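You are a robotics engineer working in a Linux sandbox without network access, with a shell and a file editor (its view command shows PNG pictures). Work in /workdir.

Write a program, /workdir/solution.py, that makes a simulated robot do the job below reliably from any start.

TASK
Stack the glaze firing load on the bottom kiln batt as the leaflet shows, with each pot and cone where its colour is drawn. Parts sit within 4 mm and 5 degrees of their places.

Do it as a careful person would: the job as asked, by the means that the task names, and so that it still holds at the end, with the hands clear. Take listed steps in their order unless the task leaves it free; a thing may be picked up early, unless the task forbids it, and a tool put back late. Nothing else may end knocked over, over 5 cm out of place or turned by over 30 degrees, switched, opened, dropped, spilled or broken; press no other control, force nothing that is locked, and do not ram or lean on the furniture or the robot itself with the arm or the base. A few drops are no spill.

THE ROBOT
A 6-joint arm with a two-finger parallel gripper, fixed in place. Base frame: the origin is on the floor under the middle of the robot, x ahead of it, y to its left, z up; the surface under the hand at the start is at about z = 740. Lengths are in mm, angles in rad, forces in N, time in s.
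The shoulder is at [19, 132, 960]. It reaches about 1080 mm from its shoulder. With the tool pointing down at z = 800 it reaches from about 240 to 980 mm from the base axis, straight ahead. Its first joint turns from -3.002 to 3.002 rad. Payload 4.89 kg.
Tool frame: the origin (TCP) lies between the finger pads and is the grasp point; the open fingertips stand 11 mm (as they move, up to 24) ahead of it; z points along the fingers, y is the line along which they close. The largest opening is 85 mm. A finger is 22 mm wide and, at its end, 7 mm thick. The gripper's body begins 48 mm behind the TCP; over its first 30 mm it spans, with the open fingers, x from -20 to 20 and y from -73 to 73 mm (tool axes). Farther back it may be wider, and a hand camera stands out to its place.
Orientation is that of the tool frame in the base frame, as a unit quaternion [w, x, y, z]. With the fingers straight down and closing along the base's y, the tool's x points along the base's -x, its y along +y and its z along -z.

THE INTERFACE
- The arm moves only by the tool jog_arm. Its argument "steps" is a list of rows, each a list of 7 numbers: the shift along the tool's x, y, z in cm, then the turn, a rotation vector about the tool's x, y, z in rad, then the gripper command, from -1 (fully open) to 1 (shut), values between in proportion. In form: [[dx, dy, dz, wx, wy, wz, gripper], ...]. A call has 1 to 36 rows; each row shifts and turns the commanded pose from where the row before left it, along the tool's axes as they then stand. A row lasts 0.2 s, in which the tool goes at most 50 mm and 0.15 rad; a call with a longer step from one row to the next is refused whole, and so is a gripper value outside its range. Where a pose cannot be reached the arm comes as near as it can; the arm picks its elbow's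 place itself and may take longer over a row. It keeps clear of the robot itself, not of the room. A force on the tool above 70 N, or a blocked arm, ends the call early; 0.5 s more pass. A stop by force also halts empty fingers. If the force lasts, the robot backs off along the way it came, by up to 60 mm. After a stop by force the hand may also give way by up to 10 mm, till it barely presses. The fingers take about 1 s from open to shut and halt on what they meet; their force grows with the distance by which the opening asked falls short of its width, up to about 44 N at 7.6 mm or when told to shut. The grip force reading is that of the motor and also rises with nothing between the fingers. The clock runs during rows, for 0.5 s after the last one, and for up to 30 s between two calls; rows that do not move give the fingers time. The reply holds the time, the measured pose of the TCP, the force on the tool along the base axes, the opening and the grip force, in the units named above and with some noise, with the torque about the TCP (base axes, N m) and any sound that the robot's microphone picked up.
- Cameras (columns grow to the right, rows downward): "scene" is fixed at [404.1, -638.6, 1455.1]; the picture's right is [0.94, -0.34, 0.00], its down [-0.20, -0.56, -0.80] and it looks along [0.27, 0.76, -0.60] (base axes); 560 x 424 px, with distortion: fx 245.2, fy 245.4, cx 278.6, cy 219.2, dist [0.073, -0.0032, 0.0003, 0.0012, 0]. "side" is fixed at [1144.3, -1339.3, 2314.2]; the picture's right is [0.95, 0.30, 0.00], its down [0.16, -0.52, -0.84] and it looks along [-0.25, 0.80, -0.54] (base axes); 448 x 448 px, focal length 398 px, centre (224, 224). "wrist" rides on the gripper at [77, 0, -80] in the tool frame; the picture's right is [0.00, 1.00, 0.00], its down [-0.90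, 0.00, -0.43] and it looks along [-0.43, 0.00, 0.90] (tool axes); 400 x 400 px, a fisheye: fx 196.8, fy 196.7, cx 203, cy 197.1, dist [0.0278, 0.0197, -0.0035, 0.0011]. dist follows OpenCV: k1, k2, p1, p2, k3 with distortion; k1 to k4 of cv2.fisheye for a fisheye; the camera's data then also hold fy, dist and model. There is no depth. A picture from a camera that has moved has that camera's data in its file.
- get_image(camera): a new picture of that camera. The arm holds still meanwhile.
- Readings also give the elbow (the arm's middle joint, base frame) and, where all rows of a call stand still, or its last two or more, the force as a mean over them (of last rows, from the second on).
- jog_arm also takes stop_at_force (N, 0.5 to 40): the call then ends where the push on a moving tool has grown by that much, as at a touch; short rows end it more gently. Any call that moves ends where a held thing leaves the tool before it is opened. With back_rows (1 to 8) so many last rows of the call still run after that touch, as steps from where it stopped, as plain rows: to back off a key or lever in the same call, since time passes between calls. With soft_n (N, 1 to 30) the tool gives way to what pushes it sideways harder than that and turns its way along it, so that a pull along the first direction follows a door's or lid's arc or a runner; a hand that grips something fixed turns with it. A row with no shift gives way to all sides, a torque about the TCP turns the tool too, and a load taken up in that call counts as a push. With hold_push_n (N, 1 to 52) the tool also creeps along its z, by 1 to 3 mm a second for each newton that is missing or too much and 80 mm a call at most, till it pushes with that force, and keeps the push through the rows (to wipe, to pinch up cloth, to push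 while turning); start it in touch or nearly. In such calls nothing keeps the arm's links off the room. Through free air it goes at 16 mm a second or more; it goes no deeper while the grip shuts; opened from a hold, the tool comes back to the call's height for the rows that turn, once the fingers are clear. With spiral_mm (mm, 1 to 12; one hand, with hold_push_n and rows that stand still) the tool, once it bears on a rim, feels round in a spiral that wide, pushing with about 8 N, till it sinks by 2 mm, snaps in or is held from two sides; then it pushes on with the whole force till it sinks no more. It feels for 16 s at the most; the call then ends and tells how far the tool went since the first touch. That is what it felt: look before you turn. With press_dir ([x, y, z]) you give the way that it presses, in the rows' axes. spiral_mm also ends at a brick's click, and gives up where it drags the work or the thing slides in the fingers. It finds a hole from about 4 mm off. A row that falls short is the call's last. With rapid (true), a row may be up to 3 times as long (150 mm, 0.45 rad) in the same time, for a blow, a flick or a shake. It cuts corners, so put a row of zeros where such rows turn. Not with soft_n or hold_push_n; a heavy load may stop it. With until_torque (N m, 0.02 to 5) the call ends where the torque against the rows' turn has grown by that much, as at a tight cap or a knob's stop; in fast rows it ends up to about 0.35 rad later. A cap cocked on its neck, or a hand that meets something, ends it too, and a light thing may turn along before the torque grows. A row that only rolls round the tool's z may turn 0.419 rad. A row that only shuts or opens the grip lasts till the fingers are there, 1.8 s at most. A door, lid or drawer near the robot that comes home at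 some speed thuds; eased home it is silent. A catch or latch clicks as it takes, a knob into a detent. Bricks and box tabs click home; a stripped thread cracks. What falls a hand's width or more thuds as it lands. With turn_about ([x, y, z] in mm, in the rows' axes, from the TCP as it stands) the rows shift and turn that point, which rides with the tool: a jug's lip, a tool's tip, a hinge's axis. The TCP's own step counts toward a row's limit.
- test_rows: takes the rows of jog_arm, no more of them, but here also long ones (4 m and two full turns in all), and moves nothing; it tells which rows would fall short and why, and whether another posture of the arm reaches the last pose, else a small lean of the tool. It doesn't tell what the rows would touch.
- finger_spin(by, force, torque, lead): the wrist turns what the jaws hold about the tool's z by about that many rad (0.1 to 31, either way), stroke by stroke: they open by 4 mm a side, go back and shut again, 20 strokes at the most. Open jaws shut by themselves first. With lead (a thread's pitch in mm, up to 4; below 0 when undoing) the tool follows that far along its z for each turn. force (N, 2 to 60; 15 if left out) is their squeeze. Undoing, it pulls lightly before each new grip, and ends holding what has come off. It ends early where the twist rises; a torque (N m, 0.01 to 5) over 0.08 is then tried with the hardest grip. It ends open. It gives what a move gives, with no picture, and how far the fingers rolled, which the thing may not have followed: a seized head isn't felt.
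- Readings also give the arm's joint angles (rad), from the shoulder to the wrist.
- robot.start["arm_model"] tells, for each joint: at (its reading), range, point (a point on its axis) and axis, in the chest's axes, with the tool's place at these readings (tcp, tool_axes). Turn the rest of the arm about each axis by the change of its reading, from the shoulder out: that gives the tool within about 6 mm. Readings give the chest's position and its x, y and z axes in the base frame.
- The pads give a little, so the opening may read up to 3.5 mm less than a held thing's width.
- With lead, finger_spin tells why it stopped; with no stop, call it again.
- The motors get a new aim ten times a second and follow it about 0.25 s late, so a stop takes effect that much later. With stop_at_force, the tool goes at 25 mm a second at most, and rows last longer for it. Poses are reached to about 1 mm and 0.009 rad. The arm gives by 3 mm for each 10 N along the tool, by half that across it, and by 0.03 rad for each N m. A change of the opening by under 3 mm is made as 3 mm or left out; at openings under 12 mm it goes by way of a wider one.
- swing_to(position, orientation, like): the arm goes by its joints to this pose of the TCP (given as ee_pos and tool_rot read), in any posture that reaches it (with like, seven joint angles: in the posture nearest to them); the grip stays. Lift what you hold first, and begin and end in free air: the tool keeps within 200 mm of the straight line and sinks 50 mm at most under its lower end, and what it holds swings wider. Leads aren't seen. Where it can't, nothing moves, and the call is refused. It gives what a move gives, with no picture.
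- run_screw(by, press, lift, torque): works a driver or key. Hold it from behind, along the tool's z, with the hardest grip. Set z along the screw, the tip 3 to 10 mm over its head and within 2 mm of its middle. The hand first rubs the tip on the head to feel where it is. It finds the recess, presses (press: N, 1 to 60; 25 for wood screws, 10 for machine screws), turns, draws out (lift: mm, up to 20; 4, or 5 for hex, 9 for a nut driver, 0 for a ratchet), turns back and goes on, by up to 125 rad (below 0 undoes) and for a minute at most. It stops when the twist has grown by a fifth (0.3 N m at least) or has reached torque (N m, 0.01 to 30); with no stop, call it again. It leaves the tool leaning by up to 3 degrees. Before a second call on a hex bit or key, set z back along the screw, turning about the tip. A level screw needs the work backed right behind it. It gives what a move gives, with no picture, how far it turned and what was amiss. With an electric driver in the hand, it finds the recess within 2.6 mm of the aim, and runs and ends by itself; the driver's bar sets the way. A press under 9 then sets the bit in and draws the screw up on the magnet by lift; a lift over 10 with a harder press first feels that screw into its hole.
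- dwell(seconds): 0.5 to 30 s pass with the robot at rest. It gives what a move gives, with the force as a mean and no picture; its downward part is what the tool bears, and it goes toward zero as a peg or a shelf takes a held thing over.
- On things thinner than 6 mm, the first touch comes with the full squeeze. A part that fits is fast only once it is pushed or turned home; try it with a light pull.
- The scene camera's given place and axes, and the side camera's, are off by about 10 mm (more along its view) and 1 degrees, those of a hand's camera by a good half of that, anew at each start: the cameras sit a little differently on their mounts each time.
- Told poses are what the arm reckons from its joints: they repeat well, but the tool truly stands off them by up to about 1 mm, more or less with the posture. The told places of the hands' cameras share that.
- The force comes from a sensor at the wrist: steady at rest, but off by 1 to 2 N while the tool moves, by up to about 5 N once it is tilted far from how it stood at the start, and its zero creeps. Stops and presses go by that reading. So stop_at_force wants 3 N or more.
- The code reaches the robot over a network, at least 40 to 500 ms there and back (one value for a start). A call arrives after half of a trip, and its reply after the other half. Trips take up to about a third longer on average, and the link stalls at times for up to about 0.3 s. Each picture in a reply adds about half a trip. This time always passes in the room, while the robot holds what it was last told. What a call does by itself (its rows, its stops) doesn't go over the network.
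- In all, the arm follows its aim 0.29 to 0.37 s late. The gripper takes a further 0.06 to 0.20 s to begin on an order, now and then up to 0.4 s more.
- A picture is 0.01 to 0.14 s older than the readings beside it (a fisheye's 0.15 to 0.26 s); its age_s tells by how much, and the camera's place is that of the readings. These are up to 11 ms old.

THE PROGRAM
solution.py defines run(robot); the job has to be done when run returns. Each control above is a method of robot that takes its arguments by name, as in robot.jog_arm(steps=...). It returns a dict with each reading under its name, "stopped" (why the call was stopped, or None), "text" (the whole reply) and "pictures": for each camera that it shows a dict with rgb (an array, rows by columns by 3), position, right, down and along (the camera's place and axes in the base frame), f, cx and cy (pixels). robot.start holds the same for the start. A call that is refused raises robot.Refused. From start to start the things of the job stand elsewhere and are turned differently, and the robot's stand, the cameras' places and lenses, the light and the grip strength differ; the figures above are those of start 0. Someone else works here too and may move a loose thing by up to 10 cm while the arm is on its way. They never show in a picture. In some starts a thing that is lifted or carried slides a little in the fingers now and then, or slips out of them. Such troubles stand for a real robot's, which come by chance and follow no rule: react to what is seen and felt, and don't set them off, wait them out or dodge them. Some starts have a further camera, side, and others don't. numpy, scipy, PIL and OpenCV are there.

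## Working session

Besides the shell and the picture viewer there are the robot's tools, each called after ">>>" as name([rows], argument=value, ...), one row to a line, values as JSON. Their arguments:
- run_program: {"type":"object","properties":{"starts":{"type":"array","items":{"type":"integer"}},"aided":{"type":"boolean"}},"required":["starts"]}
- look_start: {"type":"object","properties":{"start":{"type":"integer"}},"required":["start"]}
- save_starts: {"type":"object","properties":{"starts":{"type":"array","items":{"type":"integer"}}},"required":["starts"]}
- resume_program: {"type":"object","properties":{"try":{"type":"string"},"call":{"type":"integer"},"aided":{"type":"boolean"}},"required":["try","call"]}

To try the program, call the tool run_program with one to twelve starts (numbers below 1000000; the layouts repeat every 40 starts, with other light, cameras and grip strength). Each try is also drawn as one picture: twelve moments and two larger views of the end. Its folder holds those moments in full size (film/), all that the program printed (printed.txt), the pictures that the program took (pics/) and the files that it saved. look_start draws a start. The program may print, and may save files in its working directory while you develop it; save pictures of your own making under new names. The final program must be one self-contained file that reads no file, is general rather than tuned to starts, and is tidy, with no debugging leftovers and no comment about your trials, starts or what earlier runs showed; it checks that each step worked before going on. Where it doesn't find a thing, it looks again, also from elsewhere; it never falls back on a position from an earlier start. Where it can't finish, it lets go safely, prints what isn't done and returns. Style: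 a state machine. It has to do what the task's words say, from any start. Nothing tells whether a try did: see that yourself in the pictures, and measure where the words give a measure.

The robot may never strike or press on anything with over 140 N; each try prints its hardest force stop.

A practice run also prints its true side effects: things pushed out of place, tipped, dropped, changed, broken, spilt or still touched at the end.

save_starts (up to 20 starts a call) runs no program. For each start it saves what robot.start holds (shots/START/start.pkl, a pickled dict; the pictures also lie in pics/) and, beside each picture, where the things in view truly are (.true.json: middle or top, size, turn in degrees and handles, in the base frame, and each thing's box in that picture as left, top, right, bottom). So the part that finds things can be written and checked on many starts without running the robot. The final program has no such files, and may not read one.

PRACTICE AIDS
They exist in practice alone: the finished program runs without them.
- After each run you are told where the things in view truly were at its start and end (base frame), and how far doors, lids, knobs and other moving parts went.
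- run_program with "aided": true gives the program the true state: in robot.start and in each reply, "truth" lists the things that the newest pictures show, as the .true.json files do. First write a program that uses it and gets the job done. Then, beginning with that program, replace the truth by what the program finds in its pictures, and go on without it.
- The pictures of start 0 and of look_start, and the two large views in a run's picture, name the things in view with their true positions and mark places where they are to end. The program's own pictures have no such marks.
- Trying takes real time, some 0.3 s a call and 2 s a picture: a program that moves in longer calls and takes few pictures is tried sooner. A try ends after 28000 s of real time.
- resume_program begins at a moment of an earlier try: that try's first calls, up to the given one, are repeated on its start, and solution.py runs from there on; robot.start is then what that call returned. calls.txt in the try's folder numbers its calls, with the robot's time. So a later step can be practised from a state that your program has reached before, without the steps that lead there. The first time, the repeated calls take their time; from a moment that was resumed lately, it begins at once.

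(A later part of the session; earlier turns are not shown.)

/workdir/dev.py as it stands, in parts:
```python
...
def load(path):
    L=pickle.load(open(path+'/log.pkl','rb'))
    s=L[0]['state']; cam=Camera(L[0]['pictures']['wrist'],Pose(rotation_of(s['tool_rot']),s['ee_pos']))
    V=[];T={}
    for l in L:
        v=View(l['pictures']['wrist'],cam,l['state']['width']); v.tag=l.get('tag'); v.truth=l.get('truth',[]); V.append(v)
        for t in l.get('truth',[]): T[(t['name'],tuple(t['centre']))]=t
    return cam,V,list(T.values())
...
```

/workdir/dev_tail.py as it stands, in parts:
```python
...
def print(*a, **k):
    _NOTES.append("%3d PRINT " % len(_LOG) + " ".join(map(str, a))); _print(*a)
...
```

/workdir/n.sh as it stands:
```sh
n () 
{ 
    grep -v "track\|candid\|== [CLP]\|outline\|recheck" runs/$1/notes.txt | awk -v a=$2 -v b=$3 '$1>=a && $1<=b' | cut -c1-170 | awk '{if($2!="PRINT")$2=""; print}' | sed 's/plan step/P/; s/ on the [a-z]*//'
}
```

View /workdir/runs/015_start152/film.png

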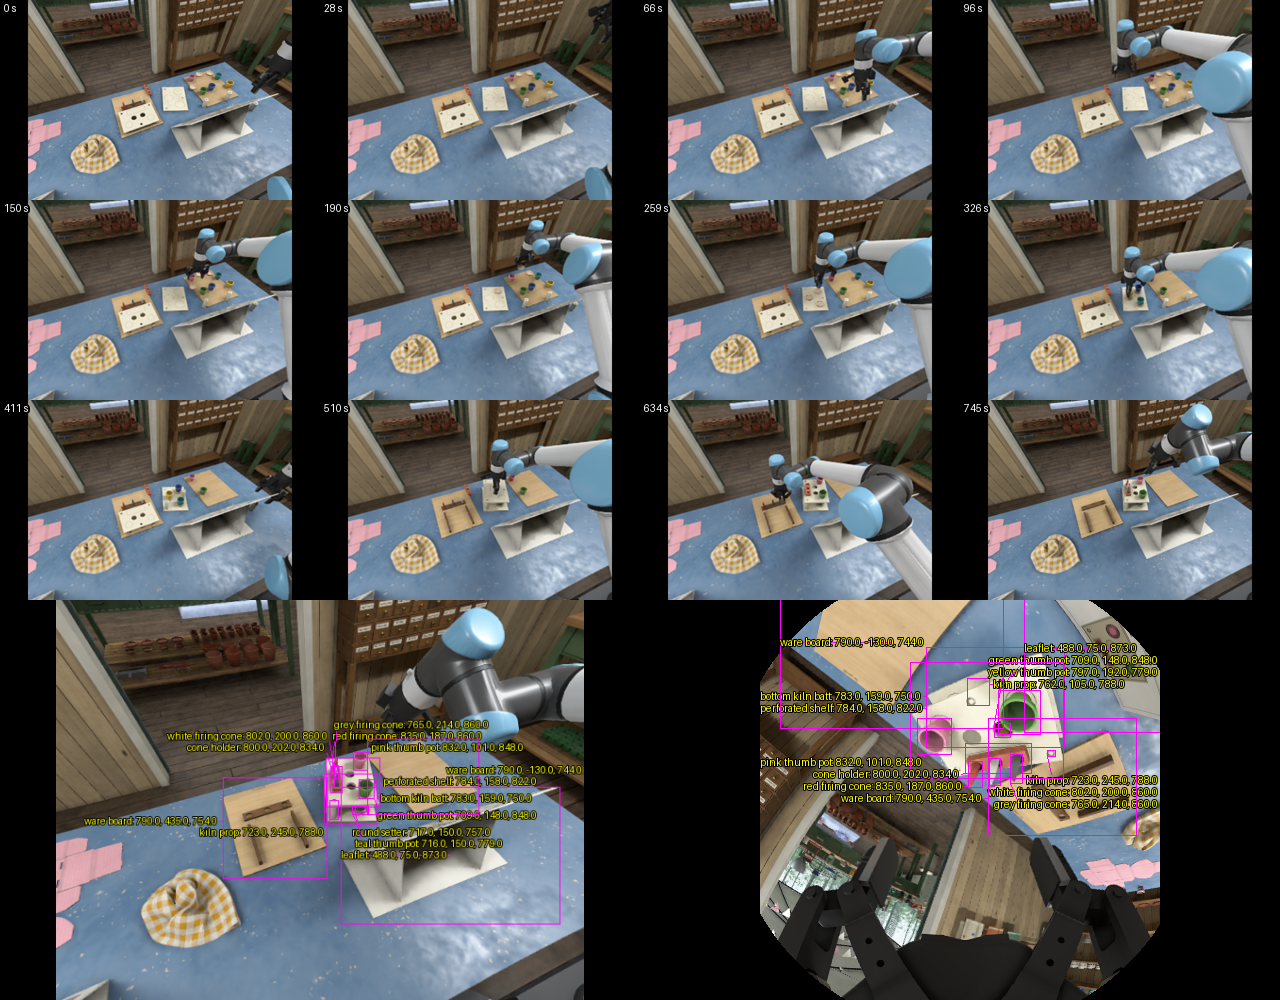

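```bash
cd /workdir && cat t_bias.py; python t_bias.py runs/01[345]_* 2>&1 | tail -40
```

```text
import sys,pickle,re,numpy as np,collections
np.set_printoptions(suppress=True,linewidth=200,precision=1)
S=[(-60,32),(0,-36),(60,32)]
W={'setter':S,'prop':[(0,58),(-88,-58),(88,-58)],'blue':[S[0]],'yellow':[S[1]],'teal':[S[2]],'pink':[(-66,36)],'green':[(66,36)],'shelf':[(0,0)],'holder':[(0,-48)],'red':[(-36,-48)],'white':[(0,-48)],'grey':[(36,-48)]}
D=collections.defaultdict(list); DW=collections.defaultdict(list)
for r in sys.argv[1:]:
    if 'stacked.' not in open(r+'/printed.txt').read(): continue
    st,L,*_=pickle.load(open(r+'/log.pkl','rb')); T={}
    for n,k,o in [l for l in L if l[0]=='get_image'][-3:]:
        for t in o.get('truth',[]): T[t['name'],tuple(t['centre'])]=t
    T=list(T.values()); b=[t for t in T if 'batt' in t['name']][0]
    P=np.array([t['centre'][:2] for t in T if 'prop' in t['name']])
    a=np.radians(b['yaw']); R=np.array([[np.cos(a),np.sin(a)],[-np.sin(a),np.cos(a)]]); row={}
    for t in T:
        k=next((k for k in W if k in t['name']),None)
        if not k: continue
        p=R@(np.array(t['centre'][:2])-b['centre'][:2])
        if 'firing' in t['name']: u=np.radians(t['yaw']-b['yaw']); p=p+2.27*np.array([-np.sin(u),np.cos(u)])
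        e=min((p-s for s in W[k]),key=np.linalg.norm); D[k].append(e); DW[k].append(R.T@e); row[k]=e
    rv=[l for l in open(r+'/notes.txt') if 'review step 7' in l][-1]
    print(r[5:],b['yaw'],*[f'{k} {row[k]}' for k in ('shelf','holder','red','white') if k in row],re.search('<.*>',rv).group(0))
for k in D: print(k,len(D[k]),'batt frame',np.mean(D[k],0),np.std(D[k],0),'world',np.mean(DW[k],0),np.std(DW[k],0))
013_start48 3.0 shelf [-0.1 -2. ] holder [ 0.4 -2.1] red [ 0.4 -1.3] white [-0.5 -2.3] <0.6 -0.8 0.0 y0.1 t0.0>
013_start51 -96.0 shelf [0. 0.] holder [-1.1  0.6] red [-0.5  2. ] white [-2.1  0.6] <-0.5 1.2 0.0 y0.1 t0.0>
013_start61 180.0 shelf [1. 1.] holder [0. 1.] red [0.9 0.8] white [0.9 0.8] <-0.1 0.5 0.0 y0.2 t0.0>
013_start66 160.0 shelf [0. 0.] holder [ 2.6 -0. ] red [ 4.1 -0.6] white [2. 0.] <1.9 -0.0 0.0 y0.1 t0.0>
013_start76 -90.0 shelf [ 1. -0.] holder [ 2. -2.] red [ 2.  -1.1] white [ 1.1 -1.3] <0.5 -1.5 0.0 y-0.0 t0.0>
013_start78 -166.0 shelf [ 0.7 -1.2] holder [ 2.5 -0. ] red [ 3.6 -0.2] white [2.7 0.2] <2.1 0.4 0.0 y-0.2 t0.0>
014_start102 -95.0 shelf [0.9 1.1] holder [1.9 3. ] red [1.7 2.9] white [1.8 4. ] <1.1 2.1 0.0 y0.4 t0.0>
014_start178 -135.0 shelf [0. 0.] holder [-0.7  0.6] red [0.5 0.9] white [-0.1  0.9] <0.1 0.6 -0.0 y0.1 t0.0>
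014_start59 93.0 shelf [-0.9  1.1] holder [-0.5  1. ] red [0.5 0.8] white [-0.5  1.2] <-0.3 0.3 0.0 y0.1 t0.0>
014_start63 162.0 shelf [0. 0.] holder [ 1.2 -1. ] red [ 3.1 -1.3] white [ 1.6 -0.5] <1.3 -0.7 0.0 y0.4 t0.0>
014_start65 99.0 shelf [-1.1 -0.8] holder [-1.7 -1.3] red [-0.3 -2.8] white [-1.2 -2.2] <-0.5 -1.5 0.0 y0.7 t0.0>
014_start70 -84.0 shelf [-1.   0.1] holder [-0.9  0.8] red [-2.9  1.4] white [-2.8  0.7] <-1.0 0.8 0.0 y0.1 t0.0>
014_start73 140.0 shelf [-0.8 -0.6] holder [-1.5 -1.6] red [-0.8 -1.9] white [-1.6 -1.8] <-1.0 -1.3 0.0 y-0.2 t0.0>
015_start10 126.0 shelf [0.6 0.8] holder [0.9 1.6] red [2.  2.5] white [0.6 1.7] <0.8 1.2 0.0 y-0.6 t0.0>
015_start12 148.0 shelf [-0.5  0.8] holder [-0.9  0.3] red [-0.6 -0.8] white [-1.6 -0.2] <-1.0 -0.8 0.0 y0.1 t0.0>
015_start14 75.0 shelf [0.7 1.2] holder [0.1 1.4] red [0.6 1.7] white [0.6 1.8] <0.2 0.7 0.0 y0.2 t0.0>
015_start152 158.0 shelf [-1.3  0.6] holder [0.3 1.8] red [0.3 1.5] white [-0.3  1.7] <0.5 1.2 0.0 y0.0 t0.0>
015_start16 -97.0 shelf [0. 0.] holder [0.8 0.7] red [0.4 0.5] white [-0.4  0.8] <0.4 0.5 0.0 y0.4 t0.0>
015_start17 -118.0 shelf [ 1.4 -0.4] holder [1.6 0.2] red [1.6 0.3] white [1.7 0.3] <0.6 -0.1 0.0 y0.3 t0.0>
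015_start37 -1.0 shelf [-1. -0.] holder [-0.2  1. ] red [-1.2  1.2] white [-0.2  1.9] <0.8 0.9 -0.0 y0.1 t0.0>
015_start7 -6.0 shelf [1.9 1.2] holder [2.8 2. ] red [3.6 1.4] white [2.7 2.1] <1.0 0.9 0.0 y0.1 t0.0>
prop 63 batt frame [0. 0.] [0.7 0.7] world [-0.  -0.1] [0.7 0.7]
setter 63 batt frame [0.1 0.1] [0.9 0.8] world [-0.1 -0.3] [0.8 0.9]
blue 21 batt frame [0.1 0.1] [1.  0.7] world [ 0.2 -0.2] [0.9 0.8]
yellow 21 batt frame [-0.1  0.1] [1.  0.6] world [ 0.4 -0.2] [0.8 0.7]
teal 21 batt frame [0.1 0. ] [0.8 0.7] world [ 0.1 -0.3] [0.6 0.8]
pink 21 batt frame [ 0.3 -0. ] [1.1 1.1] world [0.1 0.2] [1.2 1. ]
green 21 batt frame [-0.  -0.3] [1.3 1. ] world [ 0.3 -0.2] [1.3 1. ]
shelf 21 batt frame [0.1 0.1] [0.9 0.8] world [-0.  -0.3] [0.8 0.8]
holder 21 batt frame [0.5 0.4] [1.4 1.3] world [ 0.  -0.3] [1.6 1.2]
red 21 batt frame [0.9 0.4] [1.7 1.5] world [-0.2  0.1] [2.1 1.3]
white 21 batt frame [0.2 0.5] [1.5 1.5] world [ 0.1 -0.1] [1.7 1.4]
```

```bash
cd /workdir && source n.sh && n 015_start17 255 335 | cut -c1-200
```

```text
256  probe 2 True [1.19 -0.48 -1.90] [-0.10 0.50 0.50]
256  == RELEASE
259  check <-0.2 1.7 0.0 y115.9 t0.0> 0.70 79
259  P 8: red cone at [-36.0, 0.0] <856.4 484.4 749.0 y90.3 t0.0> 2.55 (15.00 None 0.00 4.00 0.28 5.24 [0.39 1.15 0.78 2.20 1.53 -0.13])
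261  locate [2.31 0.51 -0.00] 0.71 0.98 79 (1.00 0.98)
264  gripped <-0.4 -0.8 0.4 y-0.2 t0.1> [0.90 0.70 0.00] 13.40 41.70
268  in hand True [0.37 -0.08 0.00] 0.03 0.80 36 13.40
270  in hand True [-0.55 0.03 -0.00] -0.06 0.59 26 13.40
274  probe 0 True [-0.05 -0.94 11.55] [0.40 0.20 -0.20]
277  in hand True [0.50 -0.01 0.00] 0.10 0.79 37 13.40
281  probe 1 True [0.09 -0.16 9.81] [0.40 0.40 -0.40]
284  in hand True [-0.32 0.04 -0.01] 0.05 0.60 26 13.40
287  probe 2 True [1.61 0.22 0.41] [0.80 0.20 0.60]
287  == RELEASE
290  check <-2.0 0.4 0.0 y-116.9 t0.0> 0.78 79
290  P 8: grey cone at [36.0, 0.0] <853.5 424.2 749.0 y-31.0 t0.0> 2.38 (15.00 None 0.00 4.00 0.14 1.05 [0.34 1.13 0.77 2.04 1.55 -0.17])
292  locate [2.22 0.53 0.00] 0.64 0.96 79 (0.97)
295  gripped <0.2 -0.7 -0.2 y0.0 t0.4> [0.70 0.10 0.00] 13.40 41.90
299  in hand True [0.29 -0.07 -0.00] 0.03 0.62 30 13.40
301  in hand True [-0.15 -0.02 -0.01] 0.04 0.55 30 13.40
303  probe 0 True [-0.17 -0.61 10.77] [0.00 0.60 0.90]
306  in hand True [0.07 0.08 -0.01] 0.14 0.63 30 13.40
308  probe 1 True [-0.43 -0.52 -1.04] [0.20 0.30 0.50]
308  == RELEASE
311  check <-0.6 -0.4 0.0 y128.1 t0.0> 0.58 55
311  == INSPECT
317  review step 6: pink pot at [-66.0, 36.0] <0.8 0.3 0.0 y3.5 t0.0> 0.70 315
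317  review step 6: green pot at [66.0, 36.0] <-0.1 0.0 0.0 y-0.6 t0.0> 0.65 301
317  review step 7: terracotta holder at [0.0, -48.0] <5.5 -3.8 0.0 y-0.9 t0.0> 0.67 529
317  P 7: terracotta holder at [0.0, -48.0] <718.4 161.0 825.5 y-118.9 t0.0> 0.81 (2.00 None 0.00 7.00 0.00 3.14 [0.04 0.60 1.56 2.16 1.57 -1.03]
319  locate [0.50 0.15 0.00] 0.77 0.78 143 (0.81 0.99 0.72 0.93)
322  gripped <0.0 0.7 0.2 y0.0 t0.1> [-0.80 0.80 0.30] 28.20 40.50
322  == NUDGE
323  nudged [0.27 -0.31 0.19]
323  == RELEASE
326  check <0.6 0.2 0.0 y0.2 t0.0> 0.71 143
326  == INSPECT
332  review step 6: pink pot at [-66.0, 36.0] <0.8 0.4 0.0 y-0.4 t0.0> 0.67 315
332  review step 6: green pot at [66.0, 36.0] <-0.2 0.1 0.0 y-1.0 t0.0> 0.62 301
332  review step 7: terracotta holder at [0.0, -48.0] <0.6 -0.1 0.0 y0.3 t0.0> 0.74 553
332  review step 8: red cone at [-36.0, 0.0] <0.8 0.9 -0.3 y2.3 t0.5> 0.56 174
332  review step 8: white cone at [0.0, 0.0] <1.3 0.3 -0.0 y-7.4 t0.5> 0.52 211
332  review step 8: grey cone at [36.0, 0.0] <1.4 -0.1 0.3 y-3.7 t0.5> 0.60 211
332  == FINISH
333 PRINT The load is stacked.
```

```bash
cd /workdir && source n.sh && n 015_start7 195 335 | grep -v "==" | cut -c1-200
```

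```text
197  check <0.2 0.4 0.0 y56.4 t0.0> 0.64 124
203  review step 2: white setter at [-60.0, 32.0] <-0.3 0.6 0.0 y0.8 t0.0> 0.51 134
203  review step 2: white setter at [0.0, -36.0] <0.8 0.4 0.0 y-1.1 t0.0> 0.53 193
203  review step 2: white setter at [60.0, 32.0] <0.4 0.3 0.0 y5.4 t0.0> 0.50 198
203  review step 3: blue pot at [-60.0, 32.0] <0.8 -0.5 -0.0 y13.9 t0.0> 0.62 278
203  review step 3: yellow pot at [0.0, -36.0] <0.8 0.6 0.0 y3.4 t0.0> 0.61 305
203  review step 3: teal pot at [60.0, 32.0] <0.7 0.4 0.0 y-1.8 t0.0> 0.60 287
203  review step 4: white prop at [0.0, 58.0] <0.4 0.4 0.0 y4.0 t0.0> 0.51 376
203  review step 4: white prop at [-88.0, -58.0] <0.5 0.2 0.0 y8.6 t0.0> 0.59 370
203  review step 4: white prop at [88.0, -58.0] <0.1 0.6 0.0 y-8.6 t0.0> 0.58 263
203  P 5: white shelf at [0.0, 0.0] <704.4 276.1 769.0 y91.7 t0.0> 0.38 (-5.00 None 0.00 0.00 0.00 4.71 [0.21 0.73 1.52 2.25 1.57 0.18])
205  locate [0.25 -0.13 0.02] 0.79 0.93 442 (0.96 0.98 0.98 0.93)
208  gripped <1.0 0.2 0.9 y-0.0 t0.3> [-0.30 0.40 0.40] 29.50 21.20
212  in hand True [0.65 0.32 -0.31] -0.17 0.76 232 29.50
214  in hand True [0.04 0.09 -0.08] -0.06 0.77 232 29.50
215  probe 0 True [0.18 -0.43 1.10] [0.20 0.40 -1.20]
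218  check <0.6 0.3 0.0 y0.0 t0.0> 0.75 336
218  P 6: pink pot at [-66.0, 36.0] <759.8 -197.8 749.0 y60.0 t0.0> 0.59 (39 12 0.00 7.00 0.00 [-0.46 0.77 1.42 2.19 1.57 0.33])
220  locate [0.19 0.15 -0.00] 0.66 0.90 108 (0.90)
223  gripped <-0.3 0.4 -0.6 y-0.1 t0.5> [-0.80 0.00 0.80] 45.20 21.10
227  in hand True [0.12 0.32 -0.02] 0.39 0.65 85 44.80
228  touch True [-0.26 0.17 0.47] [-0.30 0.20 0.40]
231  check <0.4 0.1 0.0 y90.7 t0.0> 0.64 105
231  P 6: green pot at [66.0, 36.0] <724.9 -320.5 749.0 y70.2 t0.0> 0.67 (39 12 0.00 7.00 0.14 [-0.63 0.75 1.51 2.40 1.57 -0.03])
233  locate [0.23 -0.24 0.00] 0.57 0.93 114 (0.96)
236  gripped <0.1 -0.2 -0.2 y-0.1 t0.2> [-0.20 -0.30 -0.10] 38.80 0.10
236 PRINT pick: the fingers shut to 39 mm
244  found green pot <709.9 -271.8 749.0 y10.1 t0.0> 0.51 349 True
244  P 6: green pot at [66.0, 36.0] <709.9 -271.8 749.0 y10.1 t0.0> 0.67 (39 12 0.00 7.00 0.14 [-0.59 0.69 1.63 2.45 1.57 0.02])
246  locate [0.05 -0.39 0.00] 0.59 0.92 115 (0.95)
249  gripped <0.3 -0.2 -0.7 y-0.2 t0.1> [-0.10 0.30 0.50] 45.20 21.90
253  in hand True [0.15 0.37 0.01] 0.10 0.62 88 45.20
254  touch True [0.50 -0.79 0.31] [-0.40 0.10 0.10]
257  check <1.1 -0.2 0.0 y41.0 t0.0> 0.74 115
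257  P 7: terracotta holder at [0.0, -48.0] <932.8 191.6 749.0 y-124.5 t0.0> 0.77 (2.00 None 0.00 7.00 -0.14 0.00 [0.03 1.15 0.75 1.98 1.46 2.21]
259  locate [-0.24 -0.33 0.00] 0.75 0.89 169 (0.90 0.87)
262  gripped <-0.0 -0.5 -0.1 y-0.0 t0.2> [-0.50 0.10 0.40] 28.00 36.10
266  in hand True [-1.07 0.42 -0.05] -0.08 0.68 139 28.00
267  touch True [-0.31 -0.17 0.43] [-0.90 0.30 1.10]
270  check <0.5 1.0 0.0 y0.2 t0.0> 0.76 169
270  P 8: white cone at [0.0, 0.0] <821.4 219.6 749.0 y-27.2 t0.0> 1.99 (15.00 None 0.00 4.00 0.00 0.00 [0.11 0.91 1.16 2.07 1.57 0.58])
272  locate [1.16 -1.10 0.00] 0.66 0.97 79 (0.99 0.97 0.97)
275  gripped <0.2 -0.4 -0.1 y-0.1 t0.2> [-0.10 0.80 0.20] 13.50 25.90
279  in hand True [1.71 0.46 0.02] 0.13 0.54 25 13.50
281  in hand True [0.12 0.16 -0.00] 0.02 0.75 25 13.50
286  probe 0 True [0.69 0.39 0.50] [-0.60 0.80 0.30]
289  check <2.6 0.2 0.0 y-2.6 t0.0> 0.85 79
289  P 8: grey cone at [36.0, 0.0] <819.4 279.8 749.0 y-29.6 t0.0> 2.00 (15.00 None 0.00 4.00 0.00 0.00 [0.18 0.95 1.08 2.04 1.57 0.70])
291  locate [0.96 -1.36 -0.00] 0.55 0.92 79 (1.00 0.94)
294  gripped <0.2 0.7 0.4 y0.1 t0.3> [-0.40 0.40 0.20] 13.50 26.20
298  in hand True [0.28 0.48 0.01] -0.04 0.71 23 13.50
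300  in hand True [0.35 0.01 0.00] 0.05 0.44 23 13.50
304  probe 0 True [-0.63 -0.40 0.42] [0.20 0.60 0.90]
307  check <0.8 -0.3 -0.0 y-4.3 t0.0> 0.81 79
307  P 8: red cone at [-36.0, 0.0] <817.7 339.4 749.0 y91.0 t0.0> 2.00 (15.00 None 0.00 4.00 0.00 4.19 [0.26 1.00 0.98 1.98 1.57 0.76])
309  locate [1.43 -0.87 -0.00] 0.63 0.99 79 (0.99)
312  gripped <0.2 0.2 1.3 y0.0 t0.2> [-0.40 0.20 0.20] 13.50 26.20
316  in hand True [0.43 -0.22 -0.01] 0.33 0.52 26 13.50
318  in hand True [0.84 0.78 0.01] -0.06 0.53 23 13.50
322  probe 0 True [0.60 -0.13 0.62] [-0.20 0.50 0.40]
325  check <2.6 -0.0 0.0 y118.2 t0.0> 0.54 79
331  review step 6: pink pot at [-66.0, 36.0] <0.9 0.3 0.0 y-0.3 t0.0> 0.59 341
331  review step 6: green pot at [66.0, 36.0] <1.3 -0.3 0.0 y-6.1 t0.0> 0.61 372
331  review step 7: terracotta holder at [0.0, -48.0] <1.0 0.9 0.0 y0.1 t0.0> 0.64 533
331  review step 8: red cone at [-36.0, 0.0] <1.0 0.0 0.0 y-0.9 t0.0> 0.61 188
331  review step 8: white cone at [0.0, 0.0] <0.3 0.8 0.0 y-3.6 t0.0> 0.59 188
331  review step 8: grey cone at [36.0, 0.0] <-0.7 -0.1 0.0 y-3.8 t0.0> 0.62 177
332 PRINT The load is stacked.
```

```bash
cd /workdir && awk '$1>=228 && $1<=312' runs/015_start17/notes.txt | grep -v "==" | cut -c1-170; python - <<'EOF'
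import pickle,numpy as np
st,L,*_=pickle.load(open('runs/015_start17/log.pkl','rb'))
for i,(n,k,o) in enumerate(L):
    if 228<=i<=320 and n=='get_image':
        for t in o.get('truth',[]):
            if 'holder' in t['name']:
                print(i+1,t['name'],t['centre'],t['yaw'],t['tilt'])
EOF
```

```text
228  897 track shelf <0.2 -0.1 0.0 y0.1 t0.0> 0.75 427
228  897 check <0.4 0.1 0.0 y0.2 t0.0> 0.76 179
228  900 plan step 8: white cone at [0.0, 0.0] on the holder <850.3 364.2 749.0 y-32.8 t0.0> 2.03 (15.00 None 0.00 4.00 0.00 0.00 [0.28 1.12 0.74 1.87 1.57 0.85])
230  908 locate [1.37 -0.79 -0.00] 0.79 0.98 79 (0.99 0.99 0.97)
233  918 gripped <-0.3 -0.1 -0.0 y-0.1 t0.5> [-0.10 0.70 0.40] 13.40 31.10
237  931 in hand False [-2.50 -0.09 3.14] 5.03 0.82 30 13.40
237  931 track holder <-0.1 0.2 0.0 y0.2 t0.0> 0.84 183
239  937 in hand True [-0.19 -0.01 0.01] -0.32 0.81 31 13.40
239  938 track holder <-0.0 0.1 0.0 y-0.0 t0.0> 0.82 193
241  945 in hand True [0.01 -0.02 0.01] -0.06 0.89 31 13.40
241  946 track holder <-0.1 -0.3 0.0 y0.0 t0.0> 0.75 155
245  960 probe 0 True [0.52 -0.07 7.50] [0.40 0.30 0.00]
248  966 in hand True [-0.05 0.02 0.01] -0.11 0.82 32 13.40
248  967 track holder <0.6 -1.1 0.0 y0.0 t0.0> 0.81 196
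250  977 probe 1 True [-0.26 -0.24 7.78] [0.10 0.90 0.90]
253  985 in hand True [0.03 -0.01 -0.00] 0.04 0.89 31 13.40
253  985 track holder <0.1 -2.1 0.0 y0.4 t0.0> 0.58 159
256 1003 probe 2 True [1.19 -0.48 -1.90] [-0.10 0.50 0.50]
259 1013 track holder <1.0 -1.1 0.0 y-0.4 t0.0> 0.73 194
259 1013 check <-0.2 1.7 0.0 y115.9 t0.0> 0.70 79
259 1014 plan step 8: red cone at [-36.0, 0.0] on the holder <856.4 484.4 749.0 y90.3 t0.0> 2.55 (15.00 None 0.00 4.00 0.28 5.24 [0.39 1.15 0.78 2.20 1.53 -0.13])
261 1020 locate [2.31 0.51 -0.00] 0.71 0.98 79 (1.00 0.98)
264 1029 gripped <-0.4 -0.8 0.4 y-0.2 t0.1> [0.90 0.70 0.00] 13.40 41.70
268 1044 in hand True [0.37 -0.08 0.00] 0.03 0.80 36 13.40
268 1044 track holder <-0.1 -0.2 0.0 y-0.2 t0.0> 0.75 159
270 1050 in hand True [-0.55 0.03 -0.00] -0.06 0.59 26 13.40
270 1050 track holder <0.1 0.3 0.0 y0.0 t0.0> 0.72 138
274 1061 probe 0 True [-0.05 -0.94 11.55] [0.40 0.20 -0.20]
277 1066 in hand True [0.50 -0.01 0.00] 0.10 0.79 37 13.40
277 1066 track holder <1.3 0.4 0.0 y-0.5 t0.0> 0.75 158
281 1076 probe 1 True [0.09 -0.16 9.81] [0.40 0.40 -0.40]
284 1081 in hand True [-0.32 0.04 -0.01] 0.05 0.60 26 13.40
284 1081 track holder <0.6 0.1 0.0 y-0.1 t0.0> 0.74 141
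287 1096 probe 2 True [1.61 0.22 0.41] [0.80 0.20 0.60]
290 1104 track holder <0.5 0.4 0.0 y-0.3 t0.0> 0.75 150
290 1104 check <-2.0 0.4 0.0 y-116.9 t0.0> 0.78 79
290 1106 plan step 8: grey cone at [36.0, 0.0] on the holder <853.5 424.2 749.0 y-31.0 t0.0> 2.38 (15.00 None 0.00 4.00 0.14 1.05 [0.34 1.13 0.77 2.04 1.55 -0.17])
292 1114 locate [2.22 0.53 0.00] 0.64 0.96 79 (0.97)
295 1125 gripped <0.2 -0.7 -0.2 y0.0 t0.4> [0.70 0.10 0.00] 13.40 41.90
299 1140 in hand True [0.29 -0.07 -0.00] 0.03 0.62 30 13.40
299 1140 track holder <-0.3 0.2 0.0 y-0.3 t0.0> 0.78 79
301 1146 in hand True [-0.15 -0.02 -0.01] 0.04 0.55 30 13.40
301 1146 track holder <0.3 -0.1 0.0 y-0.0 t0.0> 0.73 60
303 1153 probe 0 True [-0.17 -0.61 10.77] [0.00 0.60 0.90]
306 1160 in hand True [0.07 0.08 -0.01] 0.14 0.63 30 13.40
306 1160 track holder <-0.3 -0.2 0.0 y0.2 t0.0> 0.80 79
308 1176 probe 1 True [-0.43 -0.52 -1.04] [0.20 0.30 0.50]
311 1183 track holder <1.5 -0.2 0.0 y-0.0 t0.0> 0.79 147
311 1184 check <-0.6 -0.4 0.0 y128.1 t0.0> 0.58 55
230 cone holder [725.0, 165.0, 834.0] 62.0 0
237 cone holder [725.0, 165.0, 834.0] 62.0 0
239 cone holder [725.0, 165.0, 834.0] 62.0 0
241 cone holder [725.0, 165.0, 834.0] 62.0 0
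248 cone holder [723.0, 165.0, 834.0] 62.0 0
253 cone holder [722.0, 165.0, 834.0] 62.0 0
259 cone holder [720.0, 165.0, 834.0] 62.0 0
261 cone holder [720.0, 165.0, 834.0] 62.0 0
268 cone holder [720.0, 165.0, 834.0] 62.0 0
270 cone holder [720.0, 165.0, 834.0] 62.0 0
277 cone holder [720.0, 164.0, 834.0] 62.0 0
284 cone holder [720.0, 163.0, 834.0] 62.0 0
290 cone holder [720.0, 163.0, 834.0] 61.0 0
292 cone holder [720.0, 163.0, 834.0] 61.0 0
299 cone holder [720.0, 163.0, 834.0] 61.0 0
301 cone holder [720.0, 163.0, 834.0] 61.0 0
306 cone holder [720.0, 163.0, 834.0] 61.0 0
311 cone holder [719.0, 162.0, 834.0] 61.0 0
313 cone holder [719.0, 162.0, 834.0] 61.0 0
315 cone holder [719.0, 162.0, 834.0] 61.0 0
317 cone holder [719.0, 162.0, 834.0] 61.0 0
319 cone holder [719.0, 162.0, 834.0] 61.0 0
```

>>> run_program(starts=[20,24,28,31,34,35,39,41], aided=true)

```text
start 20: the program ran to its end; ended at 763 s after 326 calls; force stops 0; side effects: none; picture: runs/016_start20/film.png
truly, at the start (base frame, mm): bottom kiln batt middle [871.0, -31.0, 750.0], turned 13.0 degrees; kiln prop middle [716.0, -384.0, 785.0], turned -158.0 degrees; round setter middle [955.0, -368.0, 754.0], turned 90.0 degrees; kiln prop middle [614.0, -259.0, 776.0], turned 14.0 degrees; round setter middle [999.0, -293.0, 754.0], turned -121.0 degrees; kiln prop middle [707.0, -91.0, 776.0], turned 67.0 degrees; round setter middle [956.0, -192.0, 754.0], turned 90.0 degrees; blue thumb pot middle [875.0, -192.0, 771.0], turned 90.0 degrees; yellow thumb pot middle [878.0, -372.0, 771.0], turned -51.0 degrees; teal thumb pot middle [810.0, -247.0, 771.0], turned 89.0 degrees; pink thumb pot middle [799.0, -349.0, 771.0], turned -142.0 degrees; green thumb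 pot middle [784.0, -182.0, 771.0], turned 179.0 degrees; perforated shelf middle [776.0, 270.0, 773.0], turned 80.0 degrees; cone holder middle [941.0, 165.0, 757.0], turned 64.0 degrees; red firing cone middle [903.0, 308.0, 779.0], turned 80.0 degrees; white firing cone middle [881.0, 190.0, 779.0], turned 80.0 degrees
truly, at the end (base frame, mm): bottom kiln batt middle [871.0, -31.0, 750.0], turned 13.0 degrees; kiln prop middle [970.0, -68.0, 788.0], turned -128.0 degrees; round setter middle [805.0, -13.0, 757.0], turned 136.0 degrees; kiln prop middle [858.0, 26.0, 788.0], turned 36.0 degrees; round setter middle [922.0, 14.0, 757.0], turned -144.0 degrees; kiln prop middle [799.0, -107.0, 788.0], turned 70.0 degrees; round setter middle [879.0, -66.0, 757.0], turned 94.0 degrees; blue thumb pot middle [805.0, -12.0, 779.0], turned 101.0 degrees; yellow thumb pot middle [880.0, -66.0, 779.0], turned -29.0 degrees; teal thumb pot middle [923.0, 14.0, 779.0], turned 111.0 degrees; pink thumb pot middle [799.0, -9.0, 848.0], turned -124.0 degrees; green thumb pot middle [928.0, 20.0, 848.0], turned -167.0 degrees; perforated shelf middle [871.0, -31.0, 822.0], turned 13.0 degrees; cone holder middle [881.0, -78.0, 834.0], turned 13.0 degrees; red firing cone middle [847.0, -85.0, 860.0], turned 134.0 degrees; white firing cone middle [881.0, -80.0, 860.0], turned 14.0 degrees
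pick: the holder has left the fingers
The load is stacked.
calls 326 real 1414 cpu 103

start 24: the program ran to its end; ended at 740 s after 303 calls; force stops 0; side effects: none; picture: runs/016_start24/film.png
truly, at the start (base frame, mm): bottom kiln batt middle [757.0, -18.0, 750.0], turned -164.0 degrees; kiln prop middle [583.0, -370.0, 776.0], turned -78.0 degrees; round setter middle [906.0, -368.0, 754.0], turned 90.0 degrees; kiln prop middle [592.0, -320.0, 776.0], turned 114.0 degrees; round setter middle [953.0, -280.0, 754.0], turned -159.0 degrees; kiln prop middle [663.0, -192.0, 785.0], turned 90.0 degrees; round setter middle [856.0, -199.0, 754.0], turned -12.0 degrees; blue thumb pot middle [764.0, -282.0, 771.0], turned 173.0 degrees; yellow thumb pot middle [744.0, -368.0, 771.0], turned 90.0 degrees; teal thumb pot middle [809.0, -377.0, 771.0], turned -95.0 degrees; pink thumb pot middle [860.0, -305.0, 771.0], turned 176.0 degrees; green thumb pot middle [787.0, -183.0, 771.0], turned -98.0 degrees; perforated shelf middle [723.0, 289.0, 773.0], turned 87.0 degrees; cone holder middle [929.0, 363.0, 757.0], turned 131.0 degrees; red firing cone middle [843.0, 342.0, 779.0], turned 87.0 degrees; white firing cone middle [836.0, 222.0, 779.0], turned 87.0 degrees
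truly, at the end (base frame, mm): bottom kiln batt middle [757.0, -18.0, 750.0], turned -164.0 degrees; kiln prop middle [826.0, 62.0, 788.0], turned -38.0 degrees; round setter middle [746.0, 17.0, 757.0], turned 114.0 degrees; kiln prop middle [656.0, 14.0, 788.0], turned 151.0 degrees; round setter middle [707.0, -65.0, 757.0], turned -57.0 degrees; kiln prop middle [772.0, -73.0, 788.0], turned 117.0 degrees; round setter middle [823.0, -31.0, 757.0], turned 5.0 degrees; blue thumb pot middle [824.0, -32.0, 779.0], turned -173.0 degrees; yellow thumb pot middle [747.0, 18.0, 779.0], turned 120.0 degrees; teal thumb pot middle [707.0, -65.0, 779.0], turned -83.0 degrees; pink thumb pot middle [830.0, -33.0, 848.0], turned -171.0 degrees; green thumb pot middle [704.0, -70.0, 848.0], turned -88.0 degrees; perforated shelf middle [757.0, -17.0, 822.0], turned -164.0 degrees; cone holder middle [743.0, 29.0, 834.0], turned -164.0 degrees; red firing cone middle [775.0, 37.0, 860.0], turned -45.0 degrees; white firing cone middle [745.0, 28.0, 860.0], turned 77.0 degrees
The load is stacked.
calls 303 real 1409 cpu 112

start 28: the program ran to its end; ended at 770 s after 295 calls; force stops 0; side effects: none; picture: runs/016_start28/film.png
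truly, at the start (base frame, mm): bottom kiln batt middle [881.0, 60.0, 750.0], turned 90.0 degrees; kiln prop middle [505.0, -348.0, 776.0], turned -61.0 degrees; round setter middle [727.0, -155.0, 754.0], turned -2.0 degrees; kiln prop middle [634.0, -192.0, 785.0], turned 0.0 degrees; round setter middle [851.0, -220.0, 754.0], turned -50.0 degrees; kiln prop middle [660.0, 101.0, 776.0], turned 124.0 degrees; round setter middle [901.0, -124.0, 754.0], turned 94.0 degrees; blue thumb pot middle [805.0, -93.0, 771.0], turned -87.0 degrees; yellow thumb pot middle [752.0, -336.0, 771.0], turned -108.0 degrees; teal thumb pot middle [825.0, -328.0, 771.0], turned 68.0 degrees; pink thumb pot middle [938.0, -290.0, 771.0], turned 120.0 degrees; green thumb pot middle [751.0, -236.0, 771.0], turned -116.0 degrees; perforated shelf middle [733.0, 328.0, 773.0], turned 91.0 degrees; cone holder middle [943.0, 368.0, 757.0], turned 71.0 degrees; red firing cone middle [850.0, 389.0, 779.0], turned 91.0 degrees; white firing cone middle [851.0, 269.0, 779.0], turned 91.0 degrees
truly, at the end (base frame, mm): bottom kiln batt middle [881.0, 60.0, 750.0], turned 90.0 degrees; kiln prop middle [939.0, 147.0, 788.0], turned -5.0 degrees; round setter middle [917.0, 61.0, 757.0], turned 24.0 degrees; kiln prop middle [939.0, -28.0, 788.0], turned 65.0 degrees; round setter middle [849.0, 119.0, 757.0], turned -33.0 degrees; kiln prop middle [823.0, 60.0, 788.0], turned 122.0 degrees; round setter middle [850.0, 0.0, 757.0], turned 104.0 degrees; blue thumb pot middle [849.0, 0.0, 779.0], turned -75.0 degrees; yellow thumb pot middle [917.0, 61.0, 779.0], turned -82.0 degrees; teal thumb pot middle [849.0, 120.0, 779.0], turned 104.0 degrees; pink thumb pot middle [846.0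, -6.0, 848.0], turned 132.0 degrees; green thumb pot middle [845.0, 125.0, 848.0], turned -86.0 degrees; perforated shelf middle [882.0, 60.0, 822.0], turned 90.0 degrees; cone holder middle [928.0, 60.0, 834.0], turned 90.0 degrees; red firing cone middle [927.0, 27.0, 860.0], turned -149.0 degrees; white firing cone middle [930.0, 61.0, 860.0], turned 89.0 degrees
The load is stacked.
calls 295 real 1458 cpu 110

start 31: the program ran to its end; ended at 761 s after 312 calls; force stops 0; side effects: none; picture: runs/016_start31/film.png
truly, at the start (base frame, mm): bottom kiln batt middle [775.0, 27.0, 750.0], turned 13.0 degrees; kiln prop middle [571.0, -383.0, 776.0], turned 179.0 degrees; round setter middle [748.0, -295.0, 754.0], turned 120.0 degrees; kiln prop middle [560.0, -295.0, 776.0], turned 167.0 degrees; round setter middle [947.0, -296.0, 754.0], turned -70.0 degrees; kiln prop middle [670.0, -160.0, 785.0], turned -67.0 degrees; round setter middle [931.0, -150.0, 753.0], turned 17.0 degrees; blue thumb pot middle [824.0, -192.0, 771.0], turned 90.0 degrees; yellow thumb pot middle [743.0, -368.0, 771.0], turned 90.0 degrees; teal thumb pot middle [827.0, -389.0, 771.0], turned 75.0 degrees; pink thumb pot middle [828.0, -303.0, 771.0], turned -158.0 degrees; green thumb pot middle [741.0, -215.0, 771.0], turned -75.0 degrees; perforated shelf middle [718.0, 301.0, 773.0], turned 87.0 degrees; cone holder middle [943.0, 183.0, 757.0], turned 5.0 degrees; red firing cone middle [839.0, 354.0, 779.0], turned 87.0 degrees; white firing cone middle [832.0, 234.0, 779.0], turned 87.0 degrees
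truly, at the end (base frame, mm): bottom kiln batt middle [775.0, 27.0, 750.0], turned 13.0 degrees; kiln prop middle [763.0, 83.0, 788.0], turned -151.0 degrees; round setter middle [710.0, 44.0, 757.0], turned 147.0 degrees; kiln prop middle [874.0, -11.0, 788.0], turned -165.0 degrees; kiln prop middle [702.0, -50.0, 788.0], turned -62.0 degrees; round setter middle [783.0, -10.0, 757.0], turned 16.0 degrees; blue thumb pot middle [710.0, 43.0, 779.0], turned 116.0 degrees; yellow thumb pot middle [784.0, -9.0, 779.0], turned 117.0 degrees; teal thumb pot middle [827.0, 71.0, 779.0], turned 99.0 degrees; pink thumb pot middle [704.0, 46.0, 848.0], turned -129.0 degrees; green thumb pot middle [833.0, 75.0, 848.0], turned -51.0 degrees; perforated shelf middle [776.0, 26.0, 822.0], turned 13.0 degrees; cone holder middle [787.0, -22.0, 834.0], turned 13.0 degrees; red firing cone middle [754.0, -29.0, 860.0], turned 132.0 degrees; white firing cone middle [788.0, -24.0, 860.0], turned 12.0 degrees; grey firing cone middle [824.0, -12.0, 860.0], turned 134.0 degrees
pick: the fingers shut to 39 mm on the pot
The load is stacked.
calls 312 real 1404 cpu 107

start 34: the program ran to its end; ended at 678 s after 291 calls; force stops 0; side effects: none; picture: runs/016_start34/film.png
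truly, at the start (base frame, mm): bottom kiln batt middle [848.0, 156.0, 750.0], turned -68.0 degrees; kiln prop middle [663.0, -218.0, 785.0], turned 90.0 degrees; round setter middle [906.0, -218.0, 754.0], turned 90.0 degrees; kiln prop middle [502.0, -201.0, 776.0], turned 175.0 degrees; round setter middle [952.0, -126.0, 754.0], turned -117.0 degrees; kiln prop middle [637.0, 67.0, 776.0], turned 156.0 degrees; round setter middle [948.0, -49.0, 754.0], turned 81.0 degrees; blue thumb pot middle [876.0, -48.0, 771.0], turned -96.0 degrees; yellow thumb pot middle [734.0, -200.0, 771.0], turned 140.0 degrees; teal thumb pot middle [833.0, -171.0, 771.0], turned 148.0 degrees; pink thumb pot middle [742.0, -112.0, 771.0], turned 99.0 degrees; green thumb pot middle [744.0, -42.0, 771.0], turned 90.0 degrees; perforated shelf middle [711.0, 436.0, 773.0], turned 96.0 degrees; cone holder middle [896.0, 485.0, 757.0], turned 42.0 degrees; red firing cone middle [822.0, 507.0, 779.0], turned 96.0 degrees; white firing cone middle [834.0, 388.0, 779.0], turned 96.0 degrees
truly, at the end (base frame, mm): bottom kiln batt middle [848.0, 156.0, 750.0], turned -68.0 degrees; kiln prop middle [762.0, 216.0, 788.0], turned 133.0 degrees; round setter middle [856.0, 223.0, 757.0], turned 123.0 degrees; kiln prop middle [902.0, 177.0, 788.0], turned -153.0 degrees; round setter middle [815.0, 142.0, 757.0], turned -98.0 degrees; kiln prop middle [827.0, 53.0, 788.0], turned 154.0 degrees; round setter middle [900.0, 112.0, 757.0], turned 94.0 degrees; blue thumb pot middle [856.0, 224.0, 779.0], turned -73.0 degrees; yellow thumb pot middle [815.0, 143.0, 779.0], turned 166.0 degrees; teal thumb pot middle [901.0, 112.0, 779.0], turned 171.0 degrees; pink thumb pot middle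 [857.0, 230.0, 848.0], turned 128.0 degrees; green thumb pot middle [907.0, 108.0, 848.0], turned 97.0 degrees; perforated shelf middle [848.0, 155.0, 822.0], turned -68.0 degrees; cone holder middle [804.0, 136.0, 834.0], turned 112.0 degrees; red firing cone middle [790.0, 171.0, 860.0], turned 172.0 degrees; white firing cone middle [805.0, 134.0, 860.0], turned 52.0 degrees
The load is stacked.
calls 291 real 1327 cpu 90

start 35: the program ran to its end; ended at 1045 s after 471 calls; force stops 0; side effects: none; picture: runs/016_start35/film.png
truly, at the start (base frame, mm): bottom kiln batt middle [857.0, 118.0, 750.0], turned 129.0 degrees; kiln prop middle [654.0, -283.0, 785.0], turned 173.0 degrees; round setter middle [924.0, -302.0, 754.0], turned -32.0 degrees; kiln prop middle [581.0, -263.0, 776.0], turned 151.0 degrees; round setter middle [953.0, -192.0, 754.0], turned -145.0 degrees; kiln prop middle [658.0, 41.0, 776.0], turned -142.0 degrees; round setter middle [905.0, -92.0, 754.0], turned 90.0 degrees; blue thumb pot middle [820.0, -105.0, 771.0], turned 49.0 degrees; yellow thumb pot middle [743.0, -224.0, 771.0], turned -132.0 degrees; teal thumb pot middle [737.0, -302.0, 771.0], turned 40.0 degrees; pink thumb pot middle [824.0, -180.0, 771.0], turned 90.0 degrees; green thumb pot middle [824.0, -255.0, 771.0], turned -23.0 degrees; perforated shelf middle [748.0, 397.0, 773.0], turned 90.0 degrees; cone holder middle [933.0, 355.0, 757.0], turned -56.0 degrees; red firing cone middle [865.0, 456.0, 779.0], turned 90.0 degrees; white firing cone middle [865.0, 336.0, 779.0], turned 90.0 degrees
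truly, at the end (base frame, mm): bottom kiln batt middle [857.0, 118.0, 750.0], turned 129.0 degrees; kiln prop middle [958.0, 87.0, 788.0], turned -160.0 degrees; round setter middle [795.0, 144.0, 757.0], turned 2.0 degrees; kiln prop middle [846.0, 222.0, 788.0], turned -166.0 degrees; round setter middle [886.0, 141.0, 757.0], turned -123.0 degrees; kiln prop middle [813.0, 82.0, 788.0], turned -117.0 degrees; round setter middle [871.0, 52.0, 757.0], turned 97.0 degrees; blue thumb pot middle [870.0, 52.0, 779.0], turned 55.0 degrees; yellow thumb pot middle [886.0, 142.0, 779.0], turned -107.0 degrees; teal thumb pot middle [795.0, 145.0, 779.0], turned 73.0 degrees; pink thumb pot middle [872.0, 45.0, 848.0], turned 112.0 degrees; green thumb pot middle [789.0, 147.0, 848.0], turned 0.0 degrees; perforated shelf middle [858.0, 118.0, 822.0], turned 130.0 degrees; cone holder middle [895.0, 149.0, 834.0], turned -50.0 degrees; red firing cone middle [918.0, 120.0, 860.0], turned 9.0 degrees; white firing cone middle [897.0, 150.0, 860.0], turned 127.0 degrees
pick: stopped in row 4: the held thing left the tool; the commanded pose is now the measured one
place: the cone doesn't go home
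The load is stacked.
calls 471 real 2057 cpu 132

start 39: the program ran to its end; ended at 672 s after 298 calls; force stops 0; side effects: none; picture: runs/016_start39/film.png
truly, at the start (base frame, mm): bottom kiln batt middle [800.0, 104.0, 750.0], turned 173.0 degrees; kiln prop middle [534.0, -275.0, 776.0], turned -107.0 degrees; round setter middle [947.0, -283.0, 754.0], turned 165.0 degrees; kiln prop middle [688.0, -253.0, 785.0], turned 99.0 degrees; round setter middle [924.0, -183.0, 754.0], turned 91.0 degrees; kiln prop middle [639.0, 51.0, 776.0], turned -161.0 degrees; round setter middle [948.0, -80.0, 754.0], turned 8.0 degrees; blue thumb pot middle [762.0, -189.0, 771.0], turned -94.0 degrees; yellow thumb pot middle [846.0, -117.0, 771.0], turned -103.0 degrees; teal thumb pot middle [845.0, -272.0, 771.0], turned 91.0 degrees; pink thumb pot middle [757.0, -94.0, 771.0], turned -70.0 degrees; green thumb pot middle [774.0, -286.0, 771.0], turned -139.0 degrees; perforated shelf middle [731.0, 380.0, 773.0], turned 83.0 degrees; cone holder middle [923.0, 332.0, 757.0], turned 161.0 degrees; red firing cone middle [854.0, 426.0, 779.0], turned 83.0 degrees; white firing cone middle [840.0, 307.0, 779.0], turned 83.0 degrees
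truly, at the end (base frame, mm): bottom kiln batt middle [800.0, 104.0, 750.0], turned 173.0 degrees; kiln prop middle [894.0, 151.0, 788.0], turned -63.0 degrees; round setter middle [804.0, 140.0, 757.0], turned -166.0 degrees; kiln prop middle [792.0, 47.0, 788.0], turned 130.0 degrees; round setter middle [736.0, 81.0, 757.0], turned 112.0 degrees; kiln prop middle [720.0, 173.0, 788.0], turned -153.0 degrees; round setter middle [855.0, 65.0, 757.0], turned 18.0 degrees; blue thumb pot middle [855.0, 66.0, 779.0], turned -67.0 degrees; yellow thumb pot middle [805.0, 140.0, 779.0], turned -92.0 degrees; teal thumb pot middle [736.0, 80.0, 779.0], turned 112.0 degrees; pink thumb pot middle [861.0, 61.0, 848.0], turned -59.0 degrees; green thumb pot middle [730.0, 77.0, 848.0], turned -120.0 degrees; perforated shelf middle [800.0, 105.0, 822.0], turned 172.0 degrees; cone holder middle [806.0, 153.0, 834.0], turned -8.0 degrees; red firing cone middle [843.0, 147.0, 860.0], turned 52.0 degrees; white firing cone middle [808.0, 152.0, 860.0], turned 53.0 degrees
The load is stacked.
calls 298 real 1339 cpu 94

start 41: the program ran to its end; ended at 754 s after 286 calls; force stops 0; side effects: none; picture: runs/016_start41/film.png
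truly, at the start (base frame, mm): bottom kiln batt middle [750.0, 172.0, 750.0], turned 7.0 degrees; kiln prop middle [631.0, -243.0, 785.0], turned 107.0 degrees; round setter middle [895.0, -226.0, 754.0], turned 89.0 degrees; kiln prop middle [558.0, -187.0, 776.0], turned -112.0 degrees; round setter middle [933.0, -140.0, 754.0], turned -145.0 degrees; kiln prop middle [654.0, 49.0, 776.0], turned 100.0 degrees; round setter middle [933.0, -19.0, 754.0], turned -86.0 degrees; blue thumb pot middle [822.0, -98.0, 771.0], turned 170.0 degrees; yellow thumb pot middle [818.0, -242.0, 771.0], turned -12.0 degrees; teal thumb pot middle [807.0, -179.0, 771.0], turned 1.0 degrees; pink thumb pot middle [753.0, -37.0, 771.0], turned 96.0 degrees; green thumb pot middle [726.0, -115.0, 771.0], turned 169.0 degrees; perforated shelf middle [707.0, 410.0, 773.0], turned 91.0 degrees; cone holder middle [949.0, 345.0, 756.0], turned -123.0 degrees; red firing cone middle [823.0, 472.0, 779.0], turned 91.0 degrees; white firing cone middle [826.0, 352.0, 779.0], turned 91.0 degrees
truly, at the end (base frame, mm): bottom kiln batt middle [750.0, 172.0, 750.0], turned 7.0 degrees; kiln prop middle [743.0, 230.0, 788.0], turned 137.0 degrees; round setter middle [686.0, 196.0, 757.0], turned 114.0 degrees; kiln prop middle [843.0, 124.0, 788.0], turned -71.0 degrees; round setter middle [805.0, 210.0, 757.0], turned -125.0 degrees; kiln prop middle [669.0, 103.0, 788.0], turned 110.0 degrees; round setter middle [754.0, 136.0, 757.0], turned -83.0 degrees; blue thumb pot middle [686.0, 196.0, 779.0], turned -169.0 degrees; yellow thumb pot middle [754.0, 134.0, 779.0], turned 22.0 degrees; teal thumb pot middle [806.0, 210.0, 779.0], turned 35.0 degrees; pink thumb pot middle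 [679.0, 200.0, 848.0], turned 119.0 degrees; green thumb pot middle [810.0, 215.0, 848.0], turned -170.0 degrees; perforated shelf middle [749.0, 172.0, 822.0], turned 7.0 degrees; cone holder middle [754.0, 125.0, 834.0], turned 6.0 degrees; red firing cone middle [719.0, 122.0, 860.0], turned 126.0 degrees; white firing cone middle [756.0, 126.0, 860.0], turned 126.0 degrees
The load is stacked.
calls 286 real 1400 cpu 96
```

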